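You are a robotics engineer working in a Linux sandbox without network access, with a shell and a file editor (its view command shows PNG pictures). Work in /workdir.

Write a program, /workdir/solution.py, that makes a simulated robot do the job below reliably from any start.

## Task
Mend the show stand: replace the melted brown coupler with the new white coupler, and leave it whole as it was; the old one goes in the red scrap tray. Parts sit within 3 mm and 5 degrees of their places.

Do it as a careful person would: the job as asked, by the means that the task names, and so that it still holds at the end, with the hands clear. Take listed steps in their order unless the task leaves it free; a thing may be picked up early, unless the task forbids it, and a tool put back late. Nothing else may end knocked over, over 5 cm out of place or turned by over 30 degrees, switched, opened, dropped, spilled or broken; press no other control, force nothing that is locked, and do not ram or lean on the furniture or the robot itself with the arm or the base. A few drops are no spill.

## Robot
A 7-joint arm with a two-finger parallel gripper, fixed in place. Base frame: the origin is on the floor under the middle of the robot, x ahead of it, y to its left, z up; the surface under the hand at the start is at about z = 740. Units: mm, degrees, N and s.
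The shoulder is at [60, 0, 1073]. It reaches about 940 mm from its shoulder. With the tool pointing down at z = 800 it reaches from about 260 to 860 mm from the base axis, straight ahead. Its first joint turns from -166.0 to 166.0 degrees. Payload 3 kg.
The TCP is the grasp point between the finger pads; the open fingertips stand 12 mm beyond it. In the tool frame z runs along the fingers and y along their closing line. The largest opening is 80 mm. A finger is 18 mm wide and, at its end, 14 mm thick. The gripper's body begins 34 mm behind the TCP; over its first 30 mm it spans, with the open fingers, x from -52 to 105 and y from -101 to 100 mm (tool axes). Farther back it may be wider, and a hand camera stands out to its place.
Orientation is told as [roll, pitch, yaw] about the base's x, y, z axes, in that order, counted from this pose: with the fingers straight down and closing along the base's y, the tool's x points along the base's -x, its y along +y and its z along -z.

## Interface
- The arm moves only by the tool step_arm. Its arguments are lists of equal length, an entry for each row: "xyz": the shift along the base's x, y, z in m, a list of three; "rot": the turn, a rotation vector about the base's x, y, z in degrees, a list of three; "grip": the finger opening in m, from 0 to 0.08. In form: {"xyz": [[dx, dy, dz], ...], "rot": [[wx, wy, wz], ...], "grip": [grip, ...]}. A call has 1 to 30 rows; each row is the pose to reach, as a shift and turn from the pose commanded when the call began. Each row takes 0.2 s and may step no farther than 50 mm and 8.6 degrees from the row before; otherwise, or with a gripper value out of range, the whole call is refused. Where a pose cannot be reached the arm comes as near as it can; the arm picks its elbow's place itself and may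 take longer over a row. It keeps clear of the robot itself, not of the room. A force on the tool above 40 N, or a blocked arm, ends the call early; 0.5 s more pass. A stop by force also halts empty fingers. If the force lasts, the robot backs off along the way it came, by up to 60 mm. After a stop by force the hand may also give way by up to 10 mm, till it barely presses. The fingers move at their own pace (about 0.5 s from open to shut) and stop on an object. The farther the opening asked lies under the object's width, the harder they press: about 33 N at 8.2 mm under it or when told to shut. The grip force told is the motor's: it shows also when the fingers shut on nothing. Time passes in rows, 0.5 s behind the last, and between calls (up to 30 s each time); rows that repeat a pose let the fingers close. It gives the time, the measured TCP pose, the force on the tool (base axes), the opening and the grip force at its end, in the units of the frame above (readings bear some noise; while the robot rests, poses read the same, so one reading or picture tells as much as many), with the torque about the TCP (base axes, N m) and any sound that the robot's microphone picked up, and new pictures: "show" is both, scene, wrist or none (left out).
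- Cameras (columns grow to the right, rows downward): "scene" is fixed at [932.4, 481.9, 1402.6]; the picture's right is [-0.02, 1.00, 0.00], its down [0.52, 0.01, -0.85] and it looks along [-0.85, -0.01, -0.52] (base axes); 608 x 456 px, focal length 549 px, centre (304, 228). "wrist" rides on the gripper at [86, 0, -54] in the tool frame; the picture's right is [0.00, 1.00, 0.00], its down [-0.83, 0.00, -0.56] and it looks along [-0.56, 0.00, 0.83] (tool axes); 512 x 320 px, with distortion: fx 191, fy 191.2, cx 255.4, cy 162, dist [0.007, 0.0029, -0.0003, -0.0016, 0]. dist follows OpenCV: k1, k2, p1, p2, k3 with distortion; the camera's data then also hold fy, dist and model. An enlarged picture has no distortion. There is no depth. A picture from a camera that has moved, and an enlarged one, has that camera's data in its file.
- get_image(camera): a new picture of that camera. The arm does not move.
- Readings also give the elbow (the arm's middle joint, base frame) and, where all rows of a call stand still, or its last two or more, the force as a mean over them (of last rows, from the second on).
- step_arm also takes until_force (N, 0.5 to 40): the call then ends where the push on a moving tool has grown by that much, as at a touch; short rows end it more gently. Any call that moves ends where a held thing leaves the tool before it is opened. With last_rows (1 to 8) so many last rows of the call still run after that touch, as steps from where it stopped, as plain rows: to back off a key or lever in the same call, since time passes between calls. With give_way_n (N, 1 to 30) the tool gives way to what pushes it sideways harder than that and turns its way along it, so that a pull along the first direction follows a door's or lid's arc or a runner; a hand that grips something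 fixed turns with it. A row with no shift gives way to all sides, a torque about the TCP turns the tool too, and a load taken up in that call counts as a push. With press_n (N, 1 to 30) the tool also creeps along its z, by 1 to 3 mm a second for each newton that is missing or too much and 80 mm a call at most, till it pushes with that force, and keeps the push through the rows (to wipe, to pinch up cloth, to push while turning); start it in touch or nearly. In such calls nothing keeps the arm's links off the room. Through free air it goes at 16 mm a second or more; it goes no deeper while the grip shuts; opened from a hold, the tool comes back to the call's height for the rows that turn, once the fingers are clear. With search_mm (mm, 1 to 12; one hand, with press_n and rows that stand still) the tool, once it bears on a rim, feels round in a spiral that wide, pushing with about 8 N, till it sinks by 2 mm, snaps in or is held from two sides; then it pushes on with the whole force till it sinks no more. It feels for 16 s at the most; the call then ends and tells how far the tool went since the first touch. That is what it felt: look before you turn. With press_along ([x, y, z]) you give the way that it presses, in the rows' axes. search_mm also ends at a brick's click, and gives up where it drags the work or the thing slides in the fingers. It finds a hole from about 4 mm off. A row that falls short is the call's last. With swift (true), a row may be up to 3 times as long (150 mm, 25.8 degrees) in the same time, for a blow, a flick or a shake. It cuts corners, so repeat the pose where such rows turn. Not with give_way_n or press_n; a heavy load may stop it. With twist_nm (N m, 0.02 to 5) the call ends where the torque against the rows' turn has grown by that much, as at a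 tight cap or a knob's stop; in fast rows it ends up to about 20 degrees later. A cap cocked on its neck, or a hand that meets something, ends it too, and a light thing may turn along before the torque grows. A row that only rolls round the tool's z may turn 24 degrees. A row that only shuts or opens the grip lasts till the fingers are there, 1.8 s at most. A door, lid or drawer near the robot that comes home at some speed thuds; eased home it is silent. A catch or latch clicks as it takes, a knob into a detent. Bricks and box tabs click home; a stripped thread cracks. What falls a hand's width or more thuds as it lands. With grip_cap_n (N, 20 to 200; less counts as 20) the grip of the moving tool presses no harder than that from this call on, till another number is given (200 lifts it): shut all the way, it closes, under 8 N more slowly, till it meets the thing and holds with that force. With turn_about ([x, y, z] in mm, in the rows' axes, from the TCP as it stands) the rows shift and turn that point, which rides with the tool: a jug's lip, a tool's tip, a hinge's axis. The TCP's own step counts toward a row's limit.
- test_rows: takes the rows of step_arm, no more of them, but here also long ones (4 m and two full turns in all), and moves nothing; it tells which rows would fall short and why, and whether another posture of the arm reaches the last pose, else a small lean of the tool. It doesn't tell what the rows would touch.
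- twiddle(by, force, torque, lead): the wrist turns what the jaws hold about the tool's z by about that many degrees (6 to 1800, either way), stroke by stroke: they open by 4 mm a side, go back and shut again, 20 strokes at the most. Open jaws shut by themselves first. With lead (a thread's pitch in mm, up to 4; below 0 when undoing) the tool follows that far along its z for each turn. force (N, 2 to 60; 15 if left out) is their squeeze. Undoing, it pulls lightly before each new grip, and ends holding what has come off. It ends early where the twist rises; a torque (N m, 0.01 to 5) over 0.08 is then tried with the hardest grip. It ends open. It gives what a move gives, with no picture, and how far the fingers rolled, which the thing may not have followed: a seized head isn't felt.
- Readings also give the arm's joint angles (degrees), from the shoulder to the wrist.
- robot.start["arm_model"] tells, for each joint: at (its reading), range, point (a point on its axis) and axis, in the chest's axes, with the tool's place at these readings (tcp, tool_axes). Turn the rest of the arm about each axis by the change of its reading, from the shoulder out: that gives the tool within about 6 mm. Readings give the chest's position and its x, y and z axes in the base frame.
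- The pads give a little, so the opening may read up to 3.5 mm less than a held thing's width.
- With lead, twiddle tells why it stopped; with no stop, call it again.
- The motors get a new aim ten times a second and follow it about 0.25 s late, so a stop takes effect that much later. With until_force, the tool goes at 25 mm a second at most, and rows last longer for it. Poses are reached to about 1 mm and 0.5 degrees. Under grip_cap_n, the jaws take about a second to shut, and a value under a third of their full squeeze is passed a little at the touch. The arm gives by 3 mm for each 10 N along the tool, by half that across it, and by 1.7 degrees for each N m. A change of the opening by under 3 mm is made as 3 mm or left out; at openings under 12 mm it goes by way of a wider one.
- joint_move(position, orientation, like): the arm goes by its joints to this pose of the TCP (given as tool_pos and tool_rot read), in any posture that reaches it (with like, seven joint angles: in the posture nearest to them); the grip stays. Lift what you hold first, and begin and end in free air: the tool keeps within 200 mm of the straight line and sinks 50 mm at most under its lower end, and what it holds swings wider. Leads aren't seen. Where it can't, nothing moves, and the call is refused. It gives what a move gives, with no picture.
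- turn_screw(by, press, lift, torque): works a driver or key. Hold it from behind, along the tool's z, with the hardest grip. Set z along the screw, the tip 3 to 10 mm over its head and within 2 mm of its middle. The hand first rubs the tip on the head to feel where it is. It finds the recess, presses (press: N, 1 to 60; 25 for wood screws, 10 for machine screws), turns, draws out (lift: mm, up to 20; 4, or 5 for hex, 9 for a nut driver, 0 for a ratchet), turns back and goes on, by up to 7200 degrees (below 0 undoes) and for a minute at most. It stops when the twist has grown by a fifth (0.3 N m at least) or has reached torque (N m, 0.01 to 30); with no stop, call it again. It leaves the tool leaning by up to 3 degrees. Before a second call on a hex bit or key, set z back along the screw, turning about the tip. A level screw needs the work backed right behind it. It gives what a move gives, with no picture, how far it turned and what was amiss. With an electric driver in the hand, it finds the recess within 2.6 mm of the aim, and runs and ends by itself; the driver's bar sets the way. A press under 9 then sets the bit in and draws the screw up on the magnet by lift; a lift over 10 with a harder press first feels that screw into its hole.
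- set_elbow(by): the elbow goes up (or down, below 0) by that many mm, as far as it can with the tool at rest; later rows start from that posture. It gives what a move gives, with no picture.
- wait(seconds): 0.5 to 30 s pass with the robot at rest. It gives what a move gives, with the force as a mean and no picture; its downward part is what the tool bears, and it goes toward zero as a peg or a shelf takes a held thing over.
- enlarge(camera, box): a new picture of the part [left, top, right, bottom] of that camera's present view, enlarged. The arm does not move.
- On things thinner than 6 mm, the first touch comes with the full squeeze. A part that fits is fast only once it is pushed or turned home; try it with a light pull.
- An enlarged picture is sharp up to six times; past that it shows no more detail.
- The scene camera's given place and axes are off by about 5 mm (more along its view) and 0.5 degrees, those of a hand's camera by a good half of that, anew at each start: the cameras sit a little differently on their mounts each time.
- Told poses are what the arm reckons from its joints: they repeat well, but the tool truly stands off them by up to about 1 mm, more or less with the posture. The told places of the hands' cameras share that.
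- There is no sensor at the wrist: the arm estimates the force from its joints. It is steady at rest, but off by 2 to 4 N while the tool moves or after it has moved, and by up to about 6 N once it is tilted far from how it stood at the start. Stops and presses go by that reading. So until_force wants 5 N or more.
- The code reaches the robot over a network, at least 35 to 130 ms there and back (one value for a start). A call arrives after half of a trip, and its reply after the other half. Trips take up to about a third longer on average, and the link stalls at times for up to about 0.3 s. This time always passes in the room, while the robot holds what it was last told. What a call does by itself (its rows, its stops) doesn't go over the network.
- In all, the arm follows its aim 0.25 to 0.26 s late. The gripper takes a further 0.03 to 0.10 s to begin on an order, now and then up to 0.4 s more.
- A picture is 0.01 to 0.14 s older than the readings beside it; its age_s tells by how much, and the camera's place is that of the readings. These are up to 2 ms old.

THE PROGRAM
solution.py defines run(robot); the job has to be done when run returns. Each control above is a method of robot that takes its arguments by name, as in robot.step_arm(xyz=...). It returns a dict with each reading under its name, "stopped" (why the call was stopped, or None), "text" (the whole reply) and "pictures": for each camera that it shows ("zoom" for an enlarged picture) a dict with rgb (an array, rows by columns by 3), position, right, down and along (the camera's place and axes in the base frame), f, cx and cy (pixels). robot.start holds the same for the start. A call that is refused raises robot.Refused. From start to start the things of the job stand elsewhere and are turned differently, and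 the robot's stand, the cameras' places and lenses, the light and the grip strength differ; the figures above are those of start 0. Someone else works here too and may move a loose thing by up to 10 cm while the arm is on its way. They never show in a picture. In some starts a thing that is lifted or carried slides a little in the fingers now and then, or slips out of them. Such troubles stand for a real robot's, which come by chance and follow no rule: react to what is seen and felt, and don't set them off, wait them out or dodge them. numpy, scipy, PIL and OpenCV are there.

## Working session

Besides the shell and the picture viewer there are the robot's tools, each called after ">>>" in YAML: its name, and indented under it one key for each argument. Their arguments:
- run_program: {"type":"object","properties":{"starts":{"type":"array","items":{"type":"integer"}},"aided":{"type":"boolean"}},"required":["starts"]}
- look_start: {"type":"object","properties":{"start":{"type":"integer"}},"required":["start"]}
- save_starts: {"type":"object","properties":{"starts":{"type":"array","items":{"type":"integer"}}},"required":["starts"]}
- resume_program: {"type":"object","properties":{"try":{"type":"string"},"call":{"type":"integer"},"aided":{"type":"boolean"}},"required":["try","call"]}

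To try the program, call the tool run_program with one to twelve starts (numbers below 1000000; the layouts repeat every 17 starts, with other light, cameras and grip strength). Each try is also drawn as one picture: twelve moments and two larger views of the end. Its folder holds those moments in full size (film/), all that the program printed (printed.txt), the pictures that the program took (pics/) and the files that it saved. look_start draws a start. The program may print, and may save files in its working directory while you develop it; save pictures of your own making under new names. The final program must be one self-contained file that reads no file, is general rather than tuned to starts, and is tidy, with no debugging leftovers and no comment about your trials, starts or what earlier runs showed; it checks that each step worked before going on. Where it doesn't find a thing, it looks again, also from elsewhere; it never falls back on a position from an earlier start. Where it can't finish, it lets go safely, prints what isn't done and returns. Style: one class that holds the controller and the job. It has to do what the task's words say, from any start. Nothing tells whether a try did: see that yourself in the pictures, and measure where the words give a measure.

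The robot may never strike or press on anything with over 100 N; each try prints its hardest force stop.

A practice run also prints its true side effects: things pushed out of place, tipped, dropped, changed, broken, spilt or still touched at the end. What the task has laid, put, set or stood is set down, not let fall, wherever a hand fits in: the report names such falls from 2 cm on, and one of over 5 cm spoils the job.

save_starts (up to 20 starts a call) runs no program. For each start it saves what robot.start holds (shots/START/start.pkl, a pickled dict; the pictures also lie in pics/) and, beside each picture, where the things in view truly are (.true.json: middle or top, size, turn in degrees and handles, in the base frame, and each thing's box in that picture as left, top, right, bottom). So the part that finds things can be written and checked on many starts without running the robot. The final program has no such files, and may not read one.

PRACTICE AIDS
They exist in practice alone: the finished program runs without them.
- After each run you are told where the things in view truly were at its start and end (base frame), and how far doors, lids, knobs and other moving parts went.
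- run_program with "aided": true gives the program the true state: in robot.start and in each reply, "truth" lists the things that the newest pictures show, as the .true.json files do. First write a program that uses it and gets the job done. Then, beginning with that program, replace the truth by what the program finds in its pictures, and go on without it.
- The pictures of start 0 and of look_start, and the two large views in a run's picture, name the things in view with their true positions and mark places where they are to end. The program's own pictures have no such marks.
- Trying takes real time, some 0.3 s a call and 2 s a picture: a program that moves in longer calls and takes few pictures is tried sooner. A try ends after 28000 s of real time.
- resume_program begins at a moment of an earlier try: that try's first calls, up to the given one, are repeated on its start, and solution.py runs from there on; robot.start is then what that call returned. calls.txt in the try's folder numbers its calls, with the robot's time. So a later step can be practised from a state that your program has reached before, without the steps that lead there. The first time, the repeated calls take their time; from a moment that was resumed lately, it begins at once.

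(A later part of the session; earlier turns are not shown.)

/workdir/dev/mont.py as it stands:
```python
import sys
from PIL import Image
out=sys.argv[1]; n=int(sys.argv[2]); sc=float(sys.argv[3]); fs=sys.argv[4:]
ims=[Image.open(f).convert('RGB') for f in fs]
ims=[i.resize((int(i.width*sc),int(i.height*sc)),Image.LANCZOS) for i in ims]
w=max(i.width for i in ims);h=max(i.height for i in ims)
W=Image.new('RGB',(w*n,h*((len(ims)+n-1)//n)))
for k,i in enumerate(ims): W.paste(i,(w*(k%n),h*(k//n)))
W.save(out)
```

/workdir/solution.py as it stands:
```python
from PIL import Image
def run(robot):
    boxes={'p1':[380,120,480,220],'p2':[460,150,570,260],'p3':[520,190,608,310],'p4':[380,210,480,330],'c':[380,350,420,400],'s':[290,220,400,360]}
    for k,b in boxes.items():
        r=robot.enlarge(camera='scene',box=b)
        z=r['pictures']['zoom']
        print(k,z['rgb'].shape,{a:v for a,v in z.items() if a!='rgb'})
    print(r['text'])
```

View /workdir/dev/m.png

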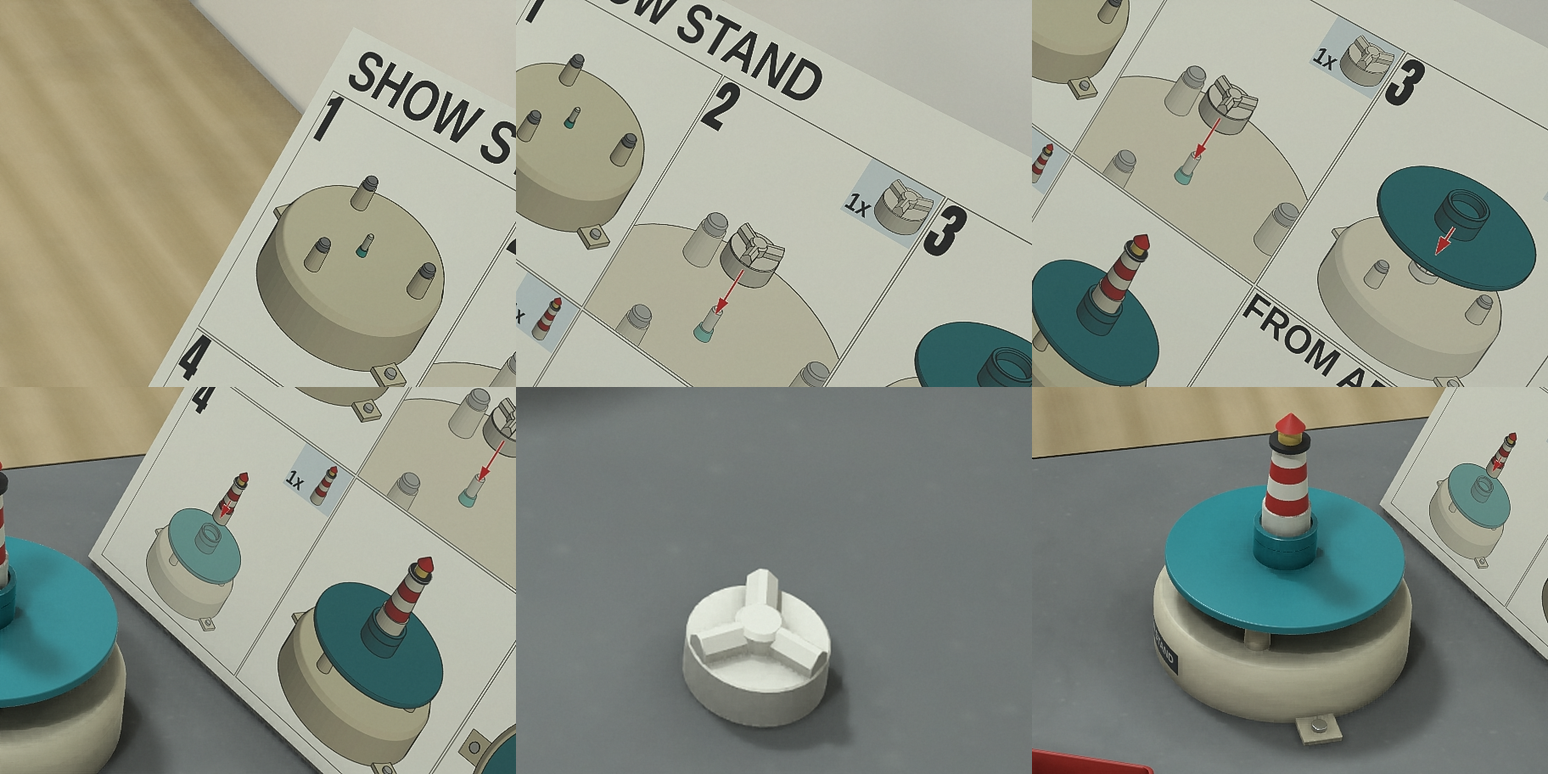

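```bash
cd /workdir; cat > dev/base.py <<'E'
import numpy as np, cv2
from scipy.spatial.transform import Rotation as Rot
DOWN=np.diag([-1.,1.,-1.])
def rz(a): return Rot.from_euler('z',a,degrees=True)
class Base:
    def __init__(s,robot):
        s.robot=robot; s.now=robot.start; s.grip=s.now['opening']
    @property
    def pos(s): return np.array(s.now['tool_pos'],float)
    @property
    def rot(s): return Rot.from_euler('xyz',s.now['tool_rot'],degrees=True)
    def log(s,tag=''):
        n=s.now
        print(tag,'t',n['time_s'],n['tool_pos'],n['tool_rot'],'F',n['wrist_force'],'T',n['wrist_torque'],'op',n['opening'],n['gripper_force'],'stop',n['stopped'], n.get('sound',''))
    def move(s,pos=None,rot=None,grip=None,step=35,turn=8,hold=0,**kw):
        if grip is not None: s.grip=grip
        d=np.zeros(3) if pos is None else np.array(pos,float)-s.pos
        w=np.zeros(3) if rot is None else (rot*s.rot.inv()).as_rotvec(degrees=True)
        n=int(max(1,np.ceil(np.linalg.norm(d)/step),np.ceil(np.linalg.norm(w)/turn)))
        fr=[(i+1)/n for i in range(n)]+[1]*hold
        f0=0
        while fr:
            part,fr=fr[:30],fr[30:]
            s.now=s.robot.step_arm(xyz=[list((f-f0)*d/1000) for f in part],rot=[list((f-f0)*w) for f in part],grip=[s.grip/1000]*len(part),**kw)
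            f0=part[-1]
            if s.now['stopped']: break
        return s.now['stopped']
    def zoom(s,cam,pt,half):
        p=s.robot.get_image(camera=cam)['pictures'][cam]
        v=np.array(pt)-p['position']; z=v@p['along']
        u=p['cx']+p['f']*(v@p['right'])/z; w=p['cy']+p['f']*(v@p['down'])/z
        h=p['f']*half/z
        H,W=p['rgb'].shape[:2]
        b=[max(0,u-h),max(0,w-h),min(W,u+h),min(H,w+h)]
        return s.robot.enlarge(camera=cam,box=[int(x) for x in b])['pictures']['zoom']
    def truth(s,name):
        for t in s.robot.start['truth']:
            if t['name']==name: return t
E
cat dev/base.py > solution.py; cat >> solution.py <<'E'
def run(robot):
    s=Base(robot)
    print(robot.start.keys()); print(robot.start['truth'])
    c=np.array(s.truth('teal platter')['centre']); 
    s.zoom('scene',[c[0],c[1],865],55)
    s.move([c[0],c[1]-100,1000],rz(90)); s.log()
    s.move([c[0],c[1]-140,830],rz(90)); s.log()
    s.zoom('wrist',[c[0],c[1],830],70)
    # side look
    R=rz(90)*Rot.from_euler('y',-35,degrees=True)
    s.move([c[0],c[1]-140,830],R); s.log()
    s.zoom('wrist',[c[0],c[1],865],55)
    s.move([c[0],c[1]-130,785],R); s.log()
    s.zoom('wrist',[c[0],c[1],800],70)
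    print(s.now['text']); print(s.now.keys())
E
```

```text
(no output)
```

>>> run_program:
  starts: [7]
  aided: true

```text
start 7: the program ran to its end; ended at 8 s after 12 calls; force stops 0; side effects: none; picture: runs/003_start7/film.png
truly, at the start (base frame, mm): new white coupler middle [320.0, 605.0, 747.0], turned 180.0 degrees; teal platter middle [60.0, 690.0, 814.0], turned 0.0 degrees; model lighthouse middle [60.0, 690.0, 866.0], turned 0.0 degrees; scrap tray top [245.0, 712.0, 744.0], turned 0.0 degrees
truly, at the end (base frame, mm): new white coupler middle [320.0, 605.0, 747.0], turned 180.0 degrees; teal platter middle [60.0, 690.0, 814.0], turned 0.0 degrees; model lighthouse middle [60.0, 690.0, 866.0], turned 0.0 degrees; melted brown coupler middle [60.0, 690.0, 794.0], turned 0.0 degrees; scrap tray top [245.0, 712.0, 744.0], turned 0.0 degrees; red scrap tray middle [245.0, 712.0, 755.0], turned 0.0 degrees; black plug middle [414.0, 633.0, 746.0], turned 0.0 degrees; show stand leaflet middle [147.0, 928.0, 873.0], turned -14.0 degrees; black plug middle [456.0, 633.0, 746.0], turned 0.0 degrees; black lead middle [435.0, 745.0, 743.0]; yellow plug middle [499.0, 633.0, 746.0], turned 0.0 degrees
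dict_keys(['stopped', 'text', 'time_s', 'tool_pos', 'tool_rot', 'wrist_force', 'wrist_torque', 'opening', 'gripper_force', 'joint angles', 'elbow', 'chest position', 'chest axes', 'truth', 'pictures', 'arm_model'])
[{'name': 'new white coupler', 'centre': [320.0, 605.0, 747.0], 'size': [28.0, 28.0, 15.0], 'yaw': 180.0, 'tilt': 0, 'foot_top_z': [740.0, 755.0]}, {'name': 'teal platter', 'centre': [60.0, 690.0, 814.0], 'size': [150.0, 149.0, 35.0], 'yaw': 0.0, 'tilt': 0, 'foot_top_z': [796.0, 831.0]}, {'name': 'model lighthouse', 'centre': [60.0, 690.0, 866.0], 'size': [30.0, 30.0, 87.0], 'yaw': 0.0, 'tilt': 0, 'foot_top_z': [822.0, 909.0]}, {'name': 'scrap tray', 'top': [245.0, 712.0, 744.0], 'size': [94.0, 74.0], 'yaw': 0.0}]
 t 3.1 [60.2, 589.9, 1000.1] [0.2, 0.2, 90.4] F [0.0, 1.1, -0.2] T [-0.24, -0.18, -0.05] op 79.9 0.1 stop None 
 t 4.7 [59.3, 549.9, 830.2] [-0.3, -0.2, 89.8] F [-0.5, 0.5, 0.5] T [-0.21, -0.03, -0.13] op 79.9 0.0 stop None 
 t 6.5 [60.0, 550.4, 830.0] [0.2, -34.9, 90.0] F [-0.5, 1.0, -1.3] T [-0.13, -0.16, 0.05] op 79.9 0.1 stop None 
 t 7.6 [60.2, 560.2, 784.7] [0.1, -34.9, 90.0] F [0.5, 0.3, -1.4] T [-0.09, -0.01, 0.23] op 79.9 0.0 stop None 
time_s: 7.6
tool_pos: [60.2, 560.2, 784.7]
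tool_rot: [0.1, -34.9, 90.0]
wrist_force: [0.5, 0.3, -1.4]
wrist_torque: [-0.09, -0.01, 0.23]
opening: 79.9
gripper_force: 0.0
joint angles: [106.6, 38.4, -20.9, 137.5, -20.9, -31.3, 25.4]
elbow: [14.9, 254.1, 1273.2]
joints allow a turn about the tool's z of: [150.0, -240.0]
chest position: [0.0, -0.0, 1072.9]
chest axes: [[1.0, 0.0, 0.0], [0.0, 1.0, -0.0001], [0.0, 0.0001, 1.0]]
dict_keys(['stopped', 'text', 'time_s', 'tool_pos', 'tool_rot', 'wrist_force', 'wrist_torque', 'opening', 'gripper_force', 'joint angles', 'elbow', "joints allow a turn about the tool's z of", 'chest position', 'chest axes', 'truth', 'pictures'])
```

```bash
cd /workdir; ls runs/003_start7/pics; python3 dev/mont.py dev/m.png 2 1 runs/003_start7/pics/*zoom*.png; for f in runs/003_start7/pics/*zoom*.json; do cat $f; echo; done
```

```text
000_scene.json
000_scene.png
000_wrist.json
000_wrist.png
001_scene.json
001_scene.png
002_zoom.json
002_zoom.png
005_wrist.json
005_wrist.png
006_zoom.json
006_zoom.png
009_wrist.json
009_wrist.png
010_zoom.json
010_zoom.png
012_wrist.json
012_wrist.png
013_zoom.json
013_zoom.png
{"position": [632.4, -152.5, 1650.7], "right": [0.8105, 0.5858, 0.0], "down": [0.3474, -0.4807, -0.8051], "along": [-0.4716, 0.6526, -0.5931], "f": 5389.6, "cx": 183.5, "cy": 111.8, "age_s": 0.1}
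{"position": [59.9, 463.6, 884.6], "right": [-1.0, 0.0041, -0.0043], "down": [0.0011, 0.8258, 0.5639], "along": [0.0058, 0.5639, -0.8258], "f": 637.0, "cx": 253.1, "cy": -219.9, "age_s": 0.033}
{"position": [61.6, 448.4, 825.4], "right": [-1.0, -0.0016, 0.0032], "down": [0.0024, 0.3567, 0.9342], "along": [-0.0026, 0.9342, -0.3567], "f": 635.7, "cx": 253.6, "cy": -202.7, "age_s": 0.032}
{"position": [61.6, 458.0, 780.4], "right": [-1.0, -0.0004, 0.0025], "down": [0.0022, 0.3573, 0.934], "along": [-0.0013, 0.934, -0.3573], "f": 484.4, "cx": 254.1, "cy": -70.9, "age_s": 0.027}
```

View /workdir/dev/m.png

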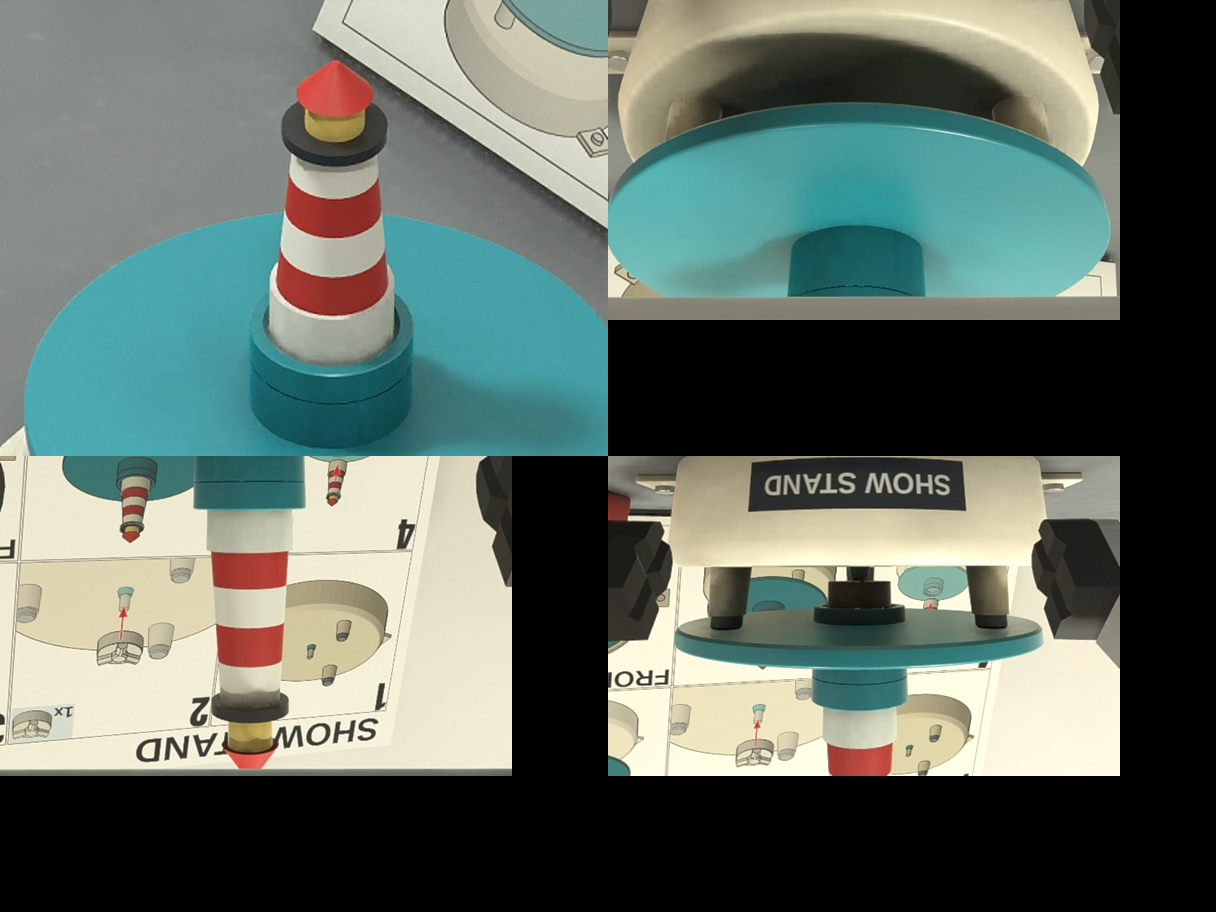

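```bash
cd /workdir; cat > dev/geo.py <<'E'
import json,numpy as np
def cam(f):
    c=json.load(open(f)); 
    for k in('position','right','down','along'): c[k]=np.array(c[k])
    return c
def ray(c,u,v): return c['along']+(u-c['cx'])/c['f']*c['right']+(v-c['cy'])/c['f']*c['down']
def hit(c,u,v,ax,val):
    r=ray(c,u,v); return c['position']+r*(val-c['position'][ax])/r[ax]
E
python3 -c "
import sys; sys.path.append('dev')
from geo import *
c=cam('runs/003_start7/pics/010_zoom.json')
for n,u1,u2,v in [('hubtop',194,305,53),('foot',207,292,90),('tower0',212,289,96),('red1top',213,287,130),('red2b',215,285,168),('red2t',217,283,205),('towertop',219,282,240),('galb',212,289,247),('galt',212,289,260),('lantern',229,272,280),('roof',223,278,292)]:
    a=hit(c,u1,v-0,1,690);b=hit(c,u2,v,1,690); print(n,np.round(a[0]-b[0],1),np.round(a[2],1),np.round((a[0]+b[0])/2,1))
c=cam('runs/003_start7/pics/013_zoom.json')
for n,u1,u2,v in [('basetop',60,440,110),('shaft',239,266,118),('coupb',223,283,126),('coupt',223,283,152),('ringb',207,297,157),('ringt',207,297,165),('plat',68,435,180),('platt',68,435,190)]:
    a=hit(c,u1,v-0,1,690);b=hit(c,u2,v,1,690); print(n,np.round(a[0]-b[0],1),np.round(a[2],1),np.round((a[0]+b[0])/2,1))
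"; python3 -c "
from PIL import Image
Image.open('/workdir/runs/003_start7/pics/009_wrist.png').save('/workdir/dev/m.png')"
```

```text
hubtop 39.1 829.6 62.7
foot 29.4 841.5 62.7
tower0 26.6 843.4 62.3
red1top 25.1 853.9 62.5
red2b 23.3 865.1 62.5
red2t 21.6 875.7 62.6
towertop 20.2 885.4 62.4
galb 24.7 887.3 62.4
galt 24.5 890.8 62.4
lantern 13.6 896.1 62.4
roof 17.2 899.2 62.4
basetop 170.5 778.3 63.3
shaft 12.0 781.9 62.2
coupb 26.6 785.2 62.0
coupt 26.2 795.7 62.0
ringb 39.1 797.6 62.5
ringt 38.9 800.8 62.5
plat 157.1 806.4 62.7
platt 156.0 810.2 62.7
```

```bash
cd /workdir; cat dev/base.py > solution.py; cat >> solution.py <<'E'
def run(robot):
    s=Base(robot)
    c=np.array(s.truth('teal platter')['centre']); x,y=c[:2]
    R=rz(90)
    s.move([x,y,960],R,60); s.log()
    s.move([x,y,880],R,60,step=20); s.move([x,y,880],R,60); s.log()
    s.zoom('wrist',[x,y,875],45)
    s.move(grip=0,grip_cap_n=40); s.log('grip')
    s.zoom('wrist',[x,y,875],45)
    s.move([x,y,910],R,step=10); s.log('lift')
    L=np.array([x+40,y-230])
    s.move([*L,910],R); s.log()
    s.move([*L,806],R); s.log()
    s.move([*L,792],R,until_force=6); s.log('down')
    s.move(grip=60); s.log()
    s.move([*L,900],R); s.log()
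    s.move([x,y,900],R,70); s.log()
    s.zoom('wrist',[x,y,831],35)
    s.move([x,y,824],R,70,step=20); s.move([x,y,824],R); s.log()
    s.move(grip=0,grip_cap_n=200); s.log('grip')
    s.move([x,y,860],R,step=6); s.log('lift')
    s.zoom('scene',[x,y,800],60)
    P=np.array([x-120,y-150])
    s.move([x,y,880],R); s.log()
    s.move([x-200,y-100,880],R); s.log()
    s.move([x-200,y-100,778],R); s.log()
    s.move([x-200,y-100,760],R,until_force=6); s.log('down')
    s.move(grip=70); s.log()
    s.move([x-200,y-100,880],R); s.log()
    s.move([x,y,880],R); s.log()
    s.move([x,y+60,850],R); s.log()
    s.zoom('wrist',[x,y,800],25)
    s.move([x,y,820],R); s.log()
    s.zoom('wrist',[x,y,795],25)
    print(s.now['truth'])
    r=robot.get_image(camera='wrist'); print(r['truth'])
E
```

```text
(no output)
```

>>> run_program:
  starts: [7]
  aided: true

```text
start 7: the program ran to its end; ended at 34 s after 37 calls; force stops 0; side effects: none; picture: runs/004_start7/film.png
truly, at the start (base frame, mm): new white coupler middle [320.0, 605.0, 747.0], turned 180.0 degrees; teal platter middle [60.0, 690.0, 814.0], turned 0.0 degrees; model lighthouse middle [60.0, 690.0, 866.0], turned 0.0 degrees; scrap tray top [245.0, 712.0, 744.0], turned 0.0 degrees
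truly, at the end (base frame, mm): new white coupler middle [320.0, 605.0, 747.0], turned 180.0 degrees; teal platter middle [-140.0, 590.0, 757.0], turned 0.0 degrees; model lighthouse middle [100.0, 461.0, 784.0], turned 0.0 degrees; melted brown coupler middle [60.0, 690.0, 794.0], turned 0.0 degrees; scrap tray top [245.0, 712.0, 744.0], turned 0.0 degrees; red scrap tray middle [245.0, 712.0, 755.0], turned 0.0 degrees; show stand leaflet middle [147.0, 928.0, 873.0], turned -14.0 degrees; black plug middle [414.0, 633.0, 746.0], turned 0.0 degrees; black lead middle [435.0, 745.0, 743.0]; black plug middle [456.0, 633.0, 746.0], turned 0.0 degrees; yellow plug middle [499.0, 633.0, 746.0], turned 0.0 degrees
2.0, 744.0], 'size': [94.0, 74.0], 'yaw': 0.0}, {'name': 'red scrap tray', 'centre': [245.0, 712.0, 755.0], 'size': [100.0, 80.0, 30.0], 'yaw': 0.0, 'tilt': 0, 'foot_top_z': [740.0, 770.0]}, {'name': 'show stand leaflet', 'centre': [147.0, 928.0, 873.0], 'size': [420.0, 193.0, 265.0], 'yaw': -14.0, 'tilt': 0, 'foot_top_z': [740.0, 1005.0]}, {'name': 'black plug', 'centre': [414.0, 633.0, 746.0], 'size': [12.0, 12.0, 54.0], 'yaw': 0.0, 'tilt': 90, 'foot_top_z': [738.0, 754.0]}, {'name': 'black lead', 'centre': [435.0, 745.0, 743.0], 'corners': [[414.0, 659.0, 746.0], [456.0, 659.0, 746.0], [450.0, 815.0, 742.0], [416.0, 812.0, 742.0]], 'top_z': 746.0}, {'name': 'black plug', 'centre': [456.0, 633.0, 746.0], 'size': [12.0, 12.0, 54.0], 'yaw': 0.0, 'tilt': 90, 'foot_top_z': [738.0, 754.0]}, {'name': 'yellow plug', 'centre': [499.0, 633.0, 746.0], 'size': [12.0, 12.0, 54.0], 'yaw': 0.0, 'tilt': 90, 'foot_top_z': [738.0, 754.0]}]
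[{'name': 'new white coupler', 'centre': [320.0, 605.0, 747.0], 'size': [28.0, 28.0, 15.0], 'yaw': 180.0, 'tilt': 0, 'foot_top_z': [740.0, 755.0]}, {'name': 'teal platter', 'centre': [-140.0, 590.0, 757.0], 'size': [150.0, 149.0, 35.0], 'yaw': 0.0, 'tilt': 0, 'foot_top_z': [740.0, 775.0]}, {'name': 'model lighthouse', 'centre': [100.0, 461.0, 784.0], 'size': [30.0, 30.0, 87.0], 'yaw': 0.0, 'tilt': 0, 'foot_top_z': [740.0, 827.0]}, {'name': 'melted brown coupler', 'centre': [60.0, 690.0, 794.0], 'size': [28.0, 28.0, 15.0], 'yaw': 0.0, 'tilt': 0, 'foot_top_z': [786.0, 801.0]}, {'name': 'scrap tray', 'top': [245.0, 712.0, 744.0], 'size': [94.0, 74.0], 'yaw': 0.0}, {'name': 'red scrap tray', 'centre': [245.0, 712.0, 755.0], 'size': [100.0, 80.0, 30.0], 'yaw': 0.0, 'tilt': 0, 'foot_top_z': [740.0, 770.0]}, {'name': 'show stand leaflet', 'centre': [147.0, 928.0, 873.0], 'size': [420.0, 193.0, 265.0], 'yaw': -14.0, 'tilt': 0, 'foot_top_z': [740.0, 1005.0]}, {'name': 'black plug', 'centre': [414.0, 633.0, 746.0], 'size': [12.0, 12.0, 54.0], 'yaw': 0.0, 'tilt': 90, 'foot_top_z': [738.0, 754.0]}, {'name': 'black lead', 'centre': [435.0, 745.0, 743.0], 'corners': [[414.0, 659.0, 746.0], [456.0, 659.0, 746.0], [450.0, 815.0, 742.0], [416.0, 812.0, 742.0]], 'top_z': 746.0}, {'name': 'black plug', 'centre': [456.0, 633.0, 746.0], 'size': [12.0, 12.0, 54.0], 'yaw': 0.0, 'tilt': 90, 'foot_top_z': [738.0, 754.0]}, {'name': 'yellow plug', 'centre': [499.0, 633.0, 746.0], 'size': [12.0, 12.0, 54.0], 'yaw': 0.0, 'tilt': 90, 'foot_top_z': [738.0, 754.0]}]
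```

```bash
cd /workdir; cut -c1-170 runs/004_start7/printed.txt | head -24; python3 dev/mont.py dev/m.png 3 1 runs/004_start7/pics/*zoom*.png
```

```text
 t 3.0 [59.6, 690.1, 960.4] [0.3, -0.2, 90.3] F [-0.6, 1.5, -0.3] T [-0.22, -0.15, -0.13] op 60.1 0.1 stop None 
 t 5.3 [60.3, 689.9, 880.1] [-0.1, 0.2, 90.1] F [0.6, 0.5, -0.4] T [-0.2, -0.08, -0.04] op 60.1 0.0 stop None 
grip t 6.9 [60.3, 689.9, 879.9] [-0.1, 0.2, 90.1] F [0.6, 0.5, -0.3] T [-0.21, -0.08, -0.04] op 21.0 31.7 stop None 
lift t 8.3 [60.4, 689.8, 909.7] [-0.1, 0.2, 90.1] F [-0.5, 0.1, -1.6] T [-0.18, -0.07, -0.09] op 21.0 31.6 stop None 
 t 10.5 [100.1, 459.9, 909.9] [-0.2, -0.5, 90.1] F [-0.9, -0.5, -1.3] T [-0.13, -0.23, -0.19] op 21.0 31.6 stop None 
 t 11.8 [99.3, 459.9, 806.0] [0.2, 0.2, 90.0] F [0.2, 1.1, -0.4] T [-0.23, -0.03, -0.08] op 21.0 31.8 stop None 
down t 13.0 [99.8, 461.1, 797.2] [0.2, 0.2, 90.0] F [0.0, -0.8, -0.2] T [-0.1, 0.03, -0.04] op 21.0 32.3 stop stopped in row 1: the force on the tool changed by as much a
 t 14.0 [99.0, 460.5, 797.3] [0.2, 0.2, 90.0] F [0.3, -0.1, -0.6] T [-0.04, -0.07, -0.1] op 60.1 0.0 stop None 
 t 15.2 [100.4, 459.7, 900.1] [-0.1, -0.2, 90.0] F [-0.3, -0.9, 0.3] T [0.01, -0.13, -0.12] op 60.1 0.0 stop None 
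 t 17.1 [60.8, 690.5, 900.0] [-0.2, 0.1, 90.0] F [-1.4, -0.4, -0.5] T [-0.13, -0.26, -0.2] op 70.0 0.1 stop None 
 t 19.3 [59.4, 689.5, 823.9] [0.2, -0.3, 90.0] F [0.0, 1.2, 0.1] T [-0.22, -0.07, -0.18] op 70.0 0.1 stop None 
grip t 20.3 [59.7, 689.5, 824.1] [-0.1, 0.1, 90.0] F [-0.3, -0.9, 1.1] T [-0.17, -0.17, 0.03] op 39.9 32.5 stop None 
lift t 22.1 [60.2, 689.6, 859.4] [0.6, 0.0, 90.0] F [0.6, 0.1, -2.5] T [-0.1, 0.04, -0.12] op 40.0 32.1 stop None 
 t 22.9 [60.4, 690.5, 880.5] [-0.1, 0.2, 90.0] F [-1.0, 0.5, -2.3] T [-0.19, -0.12, -0.03] op 40.0 32.4 stop None 
 t 24.9 [-140.6, 589.9, 880.0] [-0.3, -0.1, 89.8] F [-0.2, 0.5, -2.0] T [-0.13, -0.06, 0.02] op 40.0 31.6 stop None 
 t 26.1 [-139.7, 590.3, 778.4] [0.1, -0.3, 89.9] F [-0.9, -0.1, -1.5] T [-0.06, 0.0, 0.0] op 40.0 32.3 stop None 
down t 27.4 [-140.2, 589.5, 767.8] [0.0, -0.2, 89.9] F [0.3, 0.2, 1.1] T [-0.04, 0.03, -0.08] op 40.0 32.1 stop stopped in row 1: the force on the tool changed by as much
 t 28.4 [-140.2, 589.5, 767.8] [0.0, -0.2, 89.9] F [0.5, 0.7, 0.6] T [-0.06, 0.06, -0.08] op 70.0 0.0 stop None 
 t 29.7 [-138.8, 590.0, 880.6] [0.2, 0.2, 90.3] F [-1.9, -0.7, -0.4] T [-0.02, -0.3, -0.18] op 70.0 0.1 stop None 
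 t 31.7 [60.3, 690.5, 879.7] [-0.1, 0.1, 90.0] F [1.0, 0.4, 0.7] T [-0.12, 0.03, -0.18] op 70.0 0.0 stop None 
 t 32.6 [58.7, 749.9, 850.4] [-0.2, 0.1, 89.9] F [-1.2, 1.1, 0.4] T [-0.21, -0.39, -0.16] op 70.0 0.2 stop None 
 t 33.9 [60.3, 690.0, 819.4] [0.0, -0.4, 89.9] F [-0.7, 1.4, -0.7] T [-0.2, -0.16, -0.17] op 70.0 0.0 stop None 
[{'name': 'new white coupler', 'centre': [320.0, 605.0, 747.0], 'size': [28.0, 28.0, 15.0], 'yaw': 180.0, 'tilt': 0, 'foot_top_z': [740.0, 755.0]}, {'name': 'teal platter
[{'name': 'new white coupler', 'centre': [320.0, 605.0, 747.0], 'size': [28.0, 28.0, 15.0], 'yaw': 180.0, 'tilt': 0, 'foot_top_z': [740.0, 755.0]}, {'name': 'teal platter
```

View /workdir/dev/m.png

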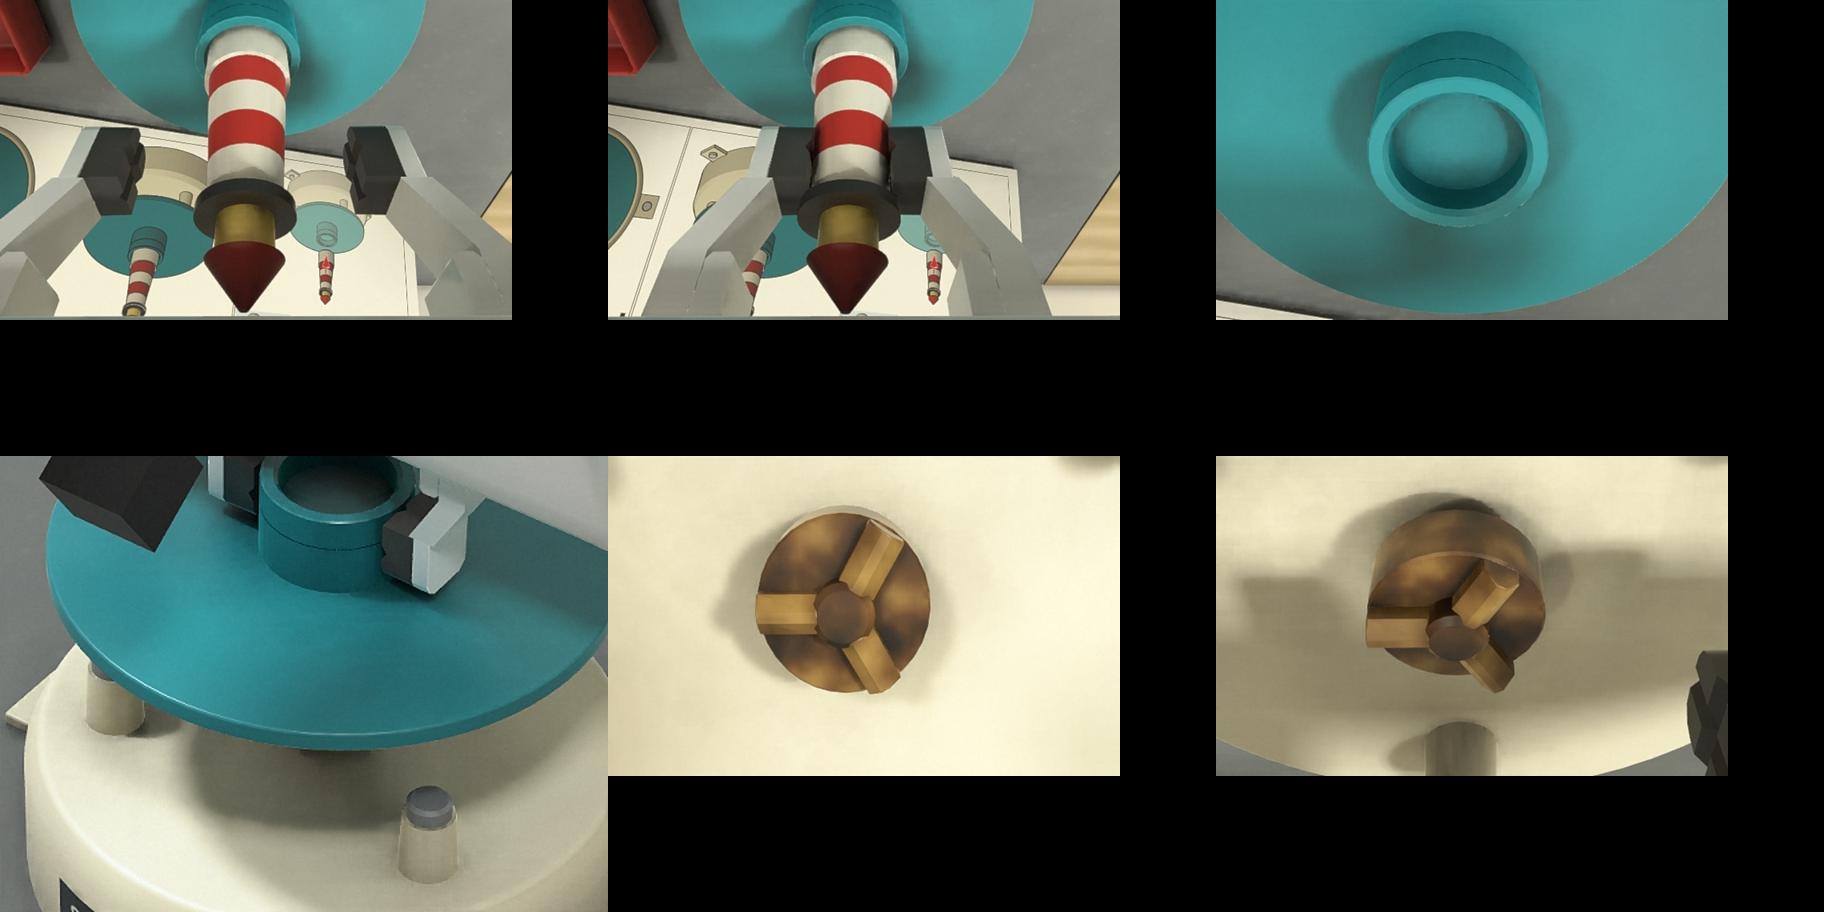

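```bash
cd /workdir; tail -3 runs/004_start7/calls.txt | cut -c1-200; cat dev/base.py > solution.py; cat >> solution.py <<'E'
def run(robot):
    s=Base(robot)
    x,y=60,690
    R=rz(90)
    s.move([x,y,793],R,45,step=10); s.move([x,y,793],R); s.log()
    s.move(grip=0); s.log('grip')
    s.zoom('wrist',[x,y,795],25)
    for i in range(8):
        s.move(s.pos+[0,0,2.5],R); s.log('pull')
    s.move([x,y,830],R,step=10); s.log()
    s.zoom('wrist',[x,y,787],15)
    s.move([x,y+65,830],R); s.log()
    s.zoom('wrist',[x,y,787],12)
    s.move([x,y-50,830],R); s.log()
    s.zoom('wrist',[x,y,787],15)
    s.zoom('scene',[x,y,787],20)
    s.move([x+150,y-200,1000],R); s.log()
    cam=np.array([632.4,-152.5,1650.7]); d=cam-s.pos; d/=np.linalg.norm(d)
    # tool z toward the camera, as far as possible
    for like in (None,):
        yaw=np.degrees(np.arctan2(d[1],d[0]))
        Rw=rz(yaw)*Rot.from_euler('y',-115,degrees=True)
        try:
            s.now=robot.joint_move(position=[400,350,1200],orientation=list(Rw.as_euler('xyz',degrees=True))); s.log()
            s.zoom('scene',s.pos,25)
        except robot.Refused as e: print(e)
E
```

```text
35 34.0 s get_image
36 34.0 s enlarge
37 34.1 s get_image
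```

>>> resume_program:
  try: "004_start7"
  call: 37
  aided: true

```text
start 7: the program ran to its end; ended at 50 s after 26 calls; force stops 0; side effects: show worn is still touched; picture: runs/005_start7/film.png
truly, at the start (base frame, mm): new white coupler middle [320.0, 605.0, 747.0], turned 180.0 degrees; teal platter middle [60.0, 690.0, 814.0], turned 0.0 degrees; model lighthouse middle [60.0, 690.0, 866.0], turned 0.0 degrees; scrap tray top [245.0, 712.0, 744.0], turned 0.0 degrees
truly, at the end (base frame, mm): new white coupler middle [320.0, 605.0, 747.0], turned 180.0 degrees; teal platter middle [-140.0, 590.0, 757.0], turned 0.0 degrees; model lighthouse middle [100.0, 461.0, 784.0], turned 0.0 degrees; melted brown coupler middle [210.0, 491.0, 1001.0], turned -1.0 degrees; scrap tray top [245.0, 712.0, 744.0], turned 0.0 degrees; red scrap tray middle [245.0, 712.0, 755.0], turned 0.0 degrees; black plug middle [414.0, 633.0, 746.0], turned 0.0 degrees; black plug middle [456.0, 633.0, 746.0], turned 0.0 degrees; yellow plug middle [499.0, 633.0, 746.0], turned 0.0 degrees; black lead middle [435.0, 745.0, 743.0]; yellow plug middle [541.0, 633.0, 746.0], turned 0.0 degrees
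 t 36.0 [60.3, 689.8, 793.2] [-0.3, 0.1, 89.9] F [-0.1, 0.4, 0.6] T [-0.2, -0.08, -0.03] op 44.9 0.1 stop None 
grip t 37.5 [59.7, 689.2, 792.9] [-0.1, -0.3, 90.0] F [-2.3, -2.1, 1.3] T [-0.14, -0.13, -0.05] op 27.3 32.0 stop None 
pull t 38.5 [59.7, 689.2, 792.9] [-0.1, -0.2, 90.0] F [-3.2, -0.7, -3.1] T [-0.13, -0.14, -0.05] op 27.3 32.3 stop None 
pull t 39.2 [59.7, 689.3, 792.9] [0.0, 0.5, 90.0] F [-3.1, 2.3, -8.8] T [-0.04, -0.13, -0.01] op 27.3 32.0 stop None 
pull t 40.0 [59.7, 689.2, 793.0] [0.0, 0.1, 90.0] F [-2.6, 5.5, -14.3] T [-0.18, -0.04, -0.04] op 27.3 31.6 stop None 
pull t 40.7 [61.0, 689.8, 803.1] [-0.1, -0.2, 89.9] F [-0.5, 0.1, -0.2] T [-0.16, -0.17, -0.12] op 27.3 32.3 stop None 
pull t 41.5 [60.6, 689.9, 805.1] [-0.1, -0.1, 90.0] F [0.2, -0.2, -0.2] T [0.01, -0.11, -0.05] op 27.3 32.3 stop None 
pull t 42.2 [60.6, 690.1, 807.9] [0.3, 0.1, 90.4] F [-0.2, -0.1, -1.0] T [-0.1, -0.09, -0.12] op 27.3 31.8 stop None 
pull t 43.0 [60.0, 689.7, 810.3] [-0.1, -0.2, 90.0] F [-0.3, 0.3, -1.4] T [-0.08, -0.12, -0.18] op 27.3 31.9 stop None 
pull t 43.8 [60.1, 689.7, 812.6] [-0.1, -0.2, 89.9] F [-0.1, 0.3, -0.5] T [-0.04, 0.02, -0.21] op 27.3 32.1 stop None 
 t 44.7 [60.0, 689.5, 829.7] [0.3, 0.1, 90.0] F [-0.6, 0.1, -1.0] T [-0.06, -0.07, -0.19] op 27.3 32.3 stop None 
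 t 45.9 [60.2, 755.8, 829.9] [-0.1, 0.4, 90.0] F [0.3, 0.0, -1.0] T [-0.14, -0.14, -0.04] op 27.3 31.5 stop None 
 t 47.4 [60.0, 639.4, 830.5] [-0.1, -0.1, 90.0] F [-1.0, 0.8, 0.2] T [-0.33, -0.14, -0.09] op 27.3 31.5 stop None 
 t 49.8 [210.0, 490.4, 1000.1] [0.0, 0.0, 89.9] F [-1.4, 0.9, -1.1] T [-0.11, -0.1, -0.14] op 27.3 32.5 stop None 
it found no way there; nothing moved
```

```bash
cd /workdir; ls runs/005_start7/pics/*zoom*.png; python3 dev/mont.py dev/m.png 3 1 $(ls runs/005_start7/pics/*zoom*.png | tail -5)
```

```text
runs/005_start7/pics/049_zoom.png
runs/005_start7/pics/062_zoom.png
runs/005_start7/pics/065_zoom.png
runs/005_start7/pics/068_zoom.png
runs/005_start7/pics/070_zoom.png
```

View /workdir/dev/m.png

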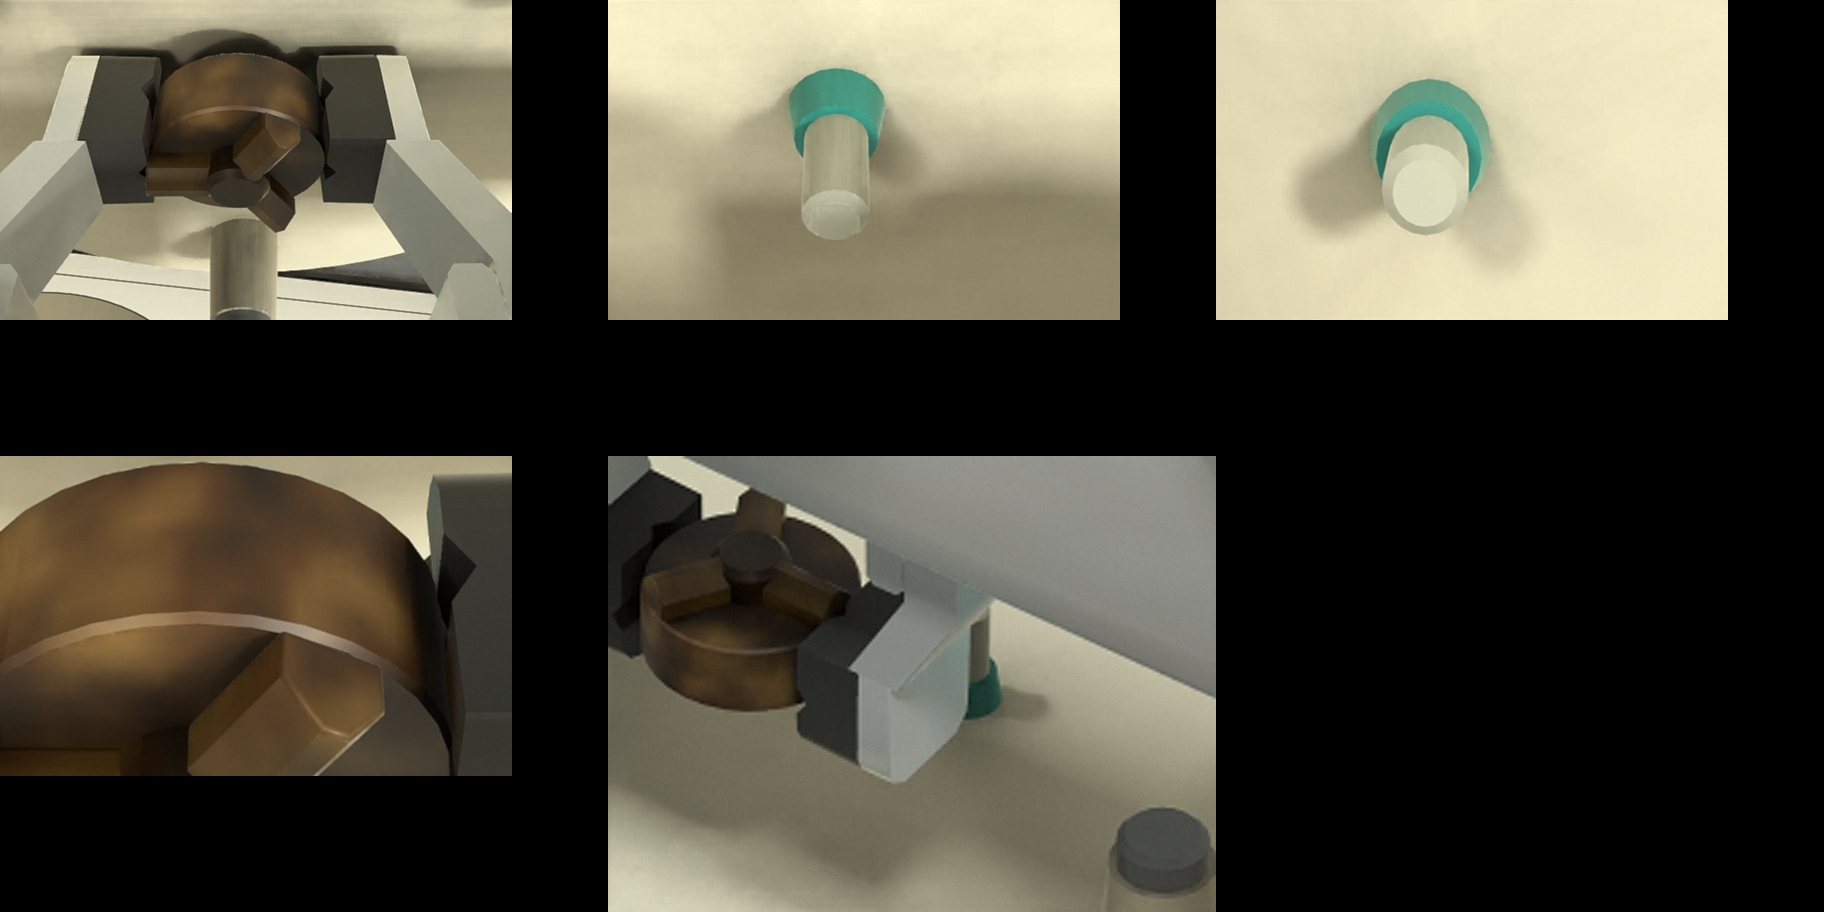

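```bash
cd /workdir; tail -2 runs/005_start7/calls.txt | cut -c1-200; cat dev/base.py > solution.py; cat >> solution.py <<'E'
def run(robot):
    s=Base(robot); s.grip=0
    x,y=60,690
    R=rz(90)
    s.move([245,712,830],R); s.log()
    s.move([245,712,765],R); s.log()
    s.move([245,712,750],R,until_force=6); s.log('down'); print(s.now['stopped'])
    s.move(grip=40); s.log()
    s.move([245,712,850],R); s.log()
    R2=rz(90+60)
    s.move([320,605+60,800],R); s.log()
    s.zoom('wrist',[320,605,750],20)
    s.move([320,605,800],R2,45); s.log()
    s.move([320,605,753.5],R2,45,step=15); s.move([320,605,753.5],R2,45); s.log()
    s.zoom('wrist',[320,605,750],25)
    s.move(grip=0); s.log()
    s.move([320,605,850],R2); s.log()
    s.move([x,y,850],R); s.log()
    s.move([x,y,815],R); s.move([x,y,815],R); s.log()
    s.zoom('wrist',[x,y,805],25)
    s.move([x,y,790],R,until_force=6); s.log('touch')
    s.now=robot.step_arm(xyz=[[0,0,0]]*10,rot=[[0,0,0]]*10,grip=[0]*10,press_n=28); s.log('press'); print(s.now['text'][:300])
    s.now=robot.step_arm(xyz=[[0,0,0]]*10,rot=[[0,0,0]]*10,grip=[0]*10,press_n=30); s.log('press'); print(s.now['text'][:300])
    print([t for t in robot.get_image(camera='wrist')['truth'] if 'white' in t['name']])
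    s.move(grip=45); s.log()
    s.move([x,y,820],R); s.log()
    s.zoom('wrist',[x,y,795],25)
    print([t for t in robot.get_image(camera='wrist')['truth'] if 'white' in t['name']])
    s.move([x,y,860],R); s.log()
    s.move([x-200,y-100,860],R,70); s.move([x-200,y-100,768.5],R); s.move(grip=0); s.log()
    s.move([x-200,y-100,860],R); s.move([x,y,860],R);s.move([x,y,835],R); s.log()
    s.move([x,y,815],R,until_force=6); s.log('touch')
    s.move(grip=70); s.move([x,y,940],R); s.log()
    s.move([100,461,940],R); s.move([100,461,798],R); s.move(grip=0); s.log()
    s.move([100,461,910],R); s.move([x,y,910],R); s.move([x,y,895],R); s.log()
    s.move([x,y,870],R,until_force=6); s.log('touch')
    s.move(grip=60); s.move([x,y,1000],R); s.log()
E
```

```text
61 47.6 s enlarge
62 49.8 s step_arm
```

>>> resume_program:
  try: "005_start7"
  call: 62
  aided: true

```text
start 7: the program ran to its end; ended at 105 s after 48 calls; force stops 0; side effects: none; picture: runs/006_start7/film.png
truly, at the start (base frame, mm): new white coupler middle [320.0, 605.0, 747.0], turned 180.0 degrees; teal platter middle [60.0, 690.0, 814.0], turned 0.0 degrees; model lighthouse middle [60.0, 690.0, 866.0], turned 0.0 degrees; scrap tray top [245.0, 712.0, 744.0], turned 0.0 degrees
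truly, at the end (base frame, mm): new white coupler middle [285.0, 555.0, 747.0], turned -171.0 degrees; teal platter middle [61.0, 690.0, 814.0], turned -1.0 degrees; model lighthouse middle [61.0, 690.0, 866.0], turned 0.0 degrees; melted brown coupler middle [251.0, 713.0, 751.0], turned -1.0 degrees; scrap tray top [250.0, 713.0, 744.0], turned 0.0 degrees; show stand leaflet middle [147.0, 928.0, 873.0], turned -14.0 degrees; red scrap tray middle [250.0, 713.0, 755.0], turned 0.0 degrees; black plug middle [414.0, 633.0, 746.0], turned 0.0 degrees
9.9]
wrist_force: [0.1, -13.1, 27.8]
mean force: [0.05, -12.03, 25.11]
wrist_torque: [-0.31, -0.11, 0.01]
opening: 0.0
gripper_force: 23.3
joint angles: [69.0, 48.2, 24.8, 91.6, -25.9, 45.8, 14.8]
elbow: [129.9, 279.0, 1228.0]
joint
press t 75.1 [60.0, 690.0, 808.0] [-0.1, -0.2, 89.9] F [0.1, -14.0, 29.7] T [-0.33, -0.11, 0.01] op 0.0 23.6 stop None 
time_s: 75.1
tool_pos: [60.0, 690.0, 808.0]
tool_rot: [-0.1, -0.2, 89.9]
wrist_force: [0.1, -14.0, 29.7]
mean force: [0.13, -14.14, 29.83]
wrist_torque: [-0.33, -0.11, 0.01]
opening: 0.0
gripper_force: 23.6
joint angles: [69.0, 48.2, 24.8, 91.6, -26.0, 45.8, 14.8]
elbow: [129.9, 279.0, 1228.0]
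joint
[{'name': 'new white coupler', 'centre': [285.0, 555.0, 747.0], 'size': [28.0, 28.0, 15.0], 'yaw': -171.0, 'tilt': 0, 'foot_top_z': [740.0, 755.0]}]
 t 77.5 [59.3, 690.4, 808.0] [0.0, 0.0, 89.9] F [-1.0, 0.6, 1.2] T [-0.17, -0.09, -0.07] op 45.4 0.0 stop None 
 t 78.2 [60.7, 690.2, 804.5] [0.0, 0.0, 89.9] F [-1.2, -0.2, -0.5] T [-0.12, -0.2, -0.03] op 45.4 0.0 stop None 
[{'name': 'new white coupler', 'centre': [285.0, 555.0, 747.0], 'size': [28.0, 28.0, 15.0], 'yaw': -171.0, 'tilt': 0, 'foot_top_z': [740.0, 755.0]}]
 t 79.4 [59.8, 689.4, 860.2] [0.0, 0.0, 90.0] F [-0.9, -0.2, -0.1] T [-0.01, -0.25, -0.11] op 45.4 0.1 stop None 
 t 84.3 [-140.6, 590.2, 767.8] [0.3, 0.5, 90.4] F [0.8, -1.0, -0.5] T [-0.06, 0.18, -0.13] op 40.0 31.8 stop None 
 t 88.1 [60.8, 690.1, 835.1] [-0.2, -0.2, 90.0] F [-0.5, 0.4, -0.5] T [-0.11, -0.17, -0.1] op 40.0 31.7 stop None 
touch t 89.7 [60.0, 690.1, 823.7] [-0.1, -0.2, 90.0] F [-0.5, -0.1, 0.0] T [-0.08, -0.1, -0.13] op 40.0 31.8 stop stopped in row 1: the force on the tool changed by as much as was asked; the commanded pose now lies on the row's line, as far along as the tool got 
 t 92.0 [60.3, 689.6, 939.6] [0.4, 0.2, 90.0] F [0.2, -0.6, -0.6] T [-0.12, 0.01, -0.19] op 70.0 0.0 stop None 
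 t 96.8 [99.8, 460.6, 798.0] [0.0, -0.1, 90.0] F [-0.6, -0.3, -0.5] T [-0.1, -0.2, -0.17] op 20.9 32.5 stop None 
 t 100.9 [59.9, 690.7, 895.3] [0.1, 0.2, 90.0] F [-0.8, 0.9, -1.1] T [-0.12, -0.26, -0.07] op 20.9 32.2 stop None 
touch t 102.4 [60.7, 689.7, 879.9] [0.1, 0.2, 90.0] F [0.3, 0.3, 0.6] T [-0.16, 0.05, 0.04] op 20.9 31.9 stop stopped in row 1: the force on the tool changed by as much as was asked; the commanded pose now lies on the row's line, as far along as the tool got 
 t 104.7 [59.4, 689.2, 1000.1] [0.0, 0.0, 90.0] F [-0.4, 1.2, 0.2] T [-0.18, -0.09, -0.13] op 59.9 0.1 stop None
```

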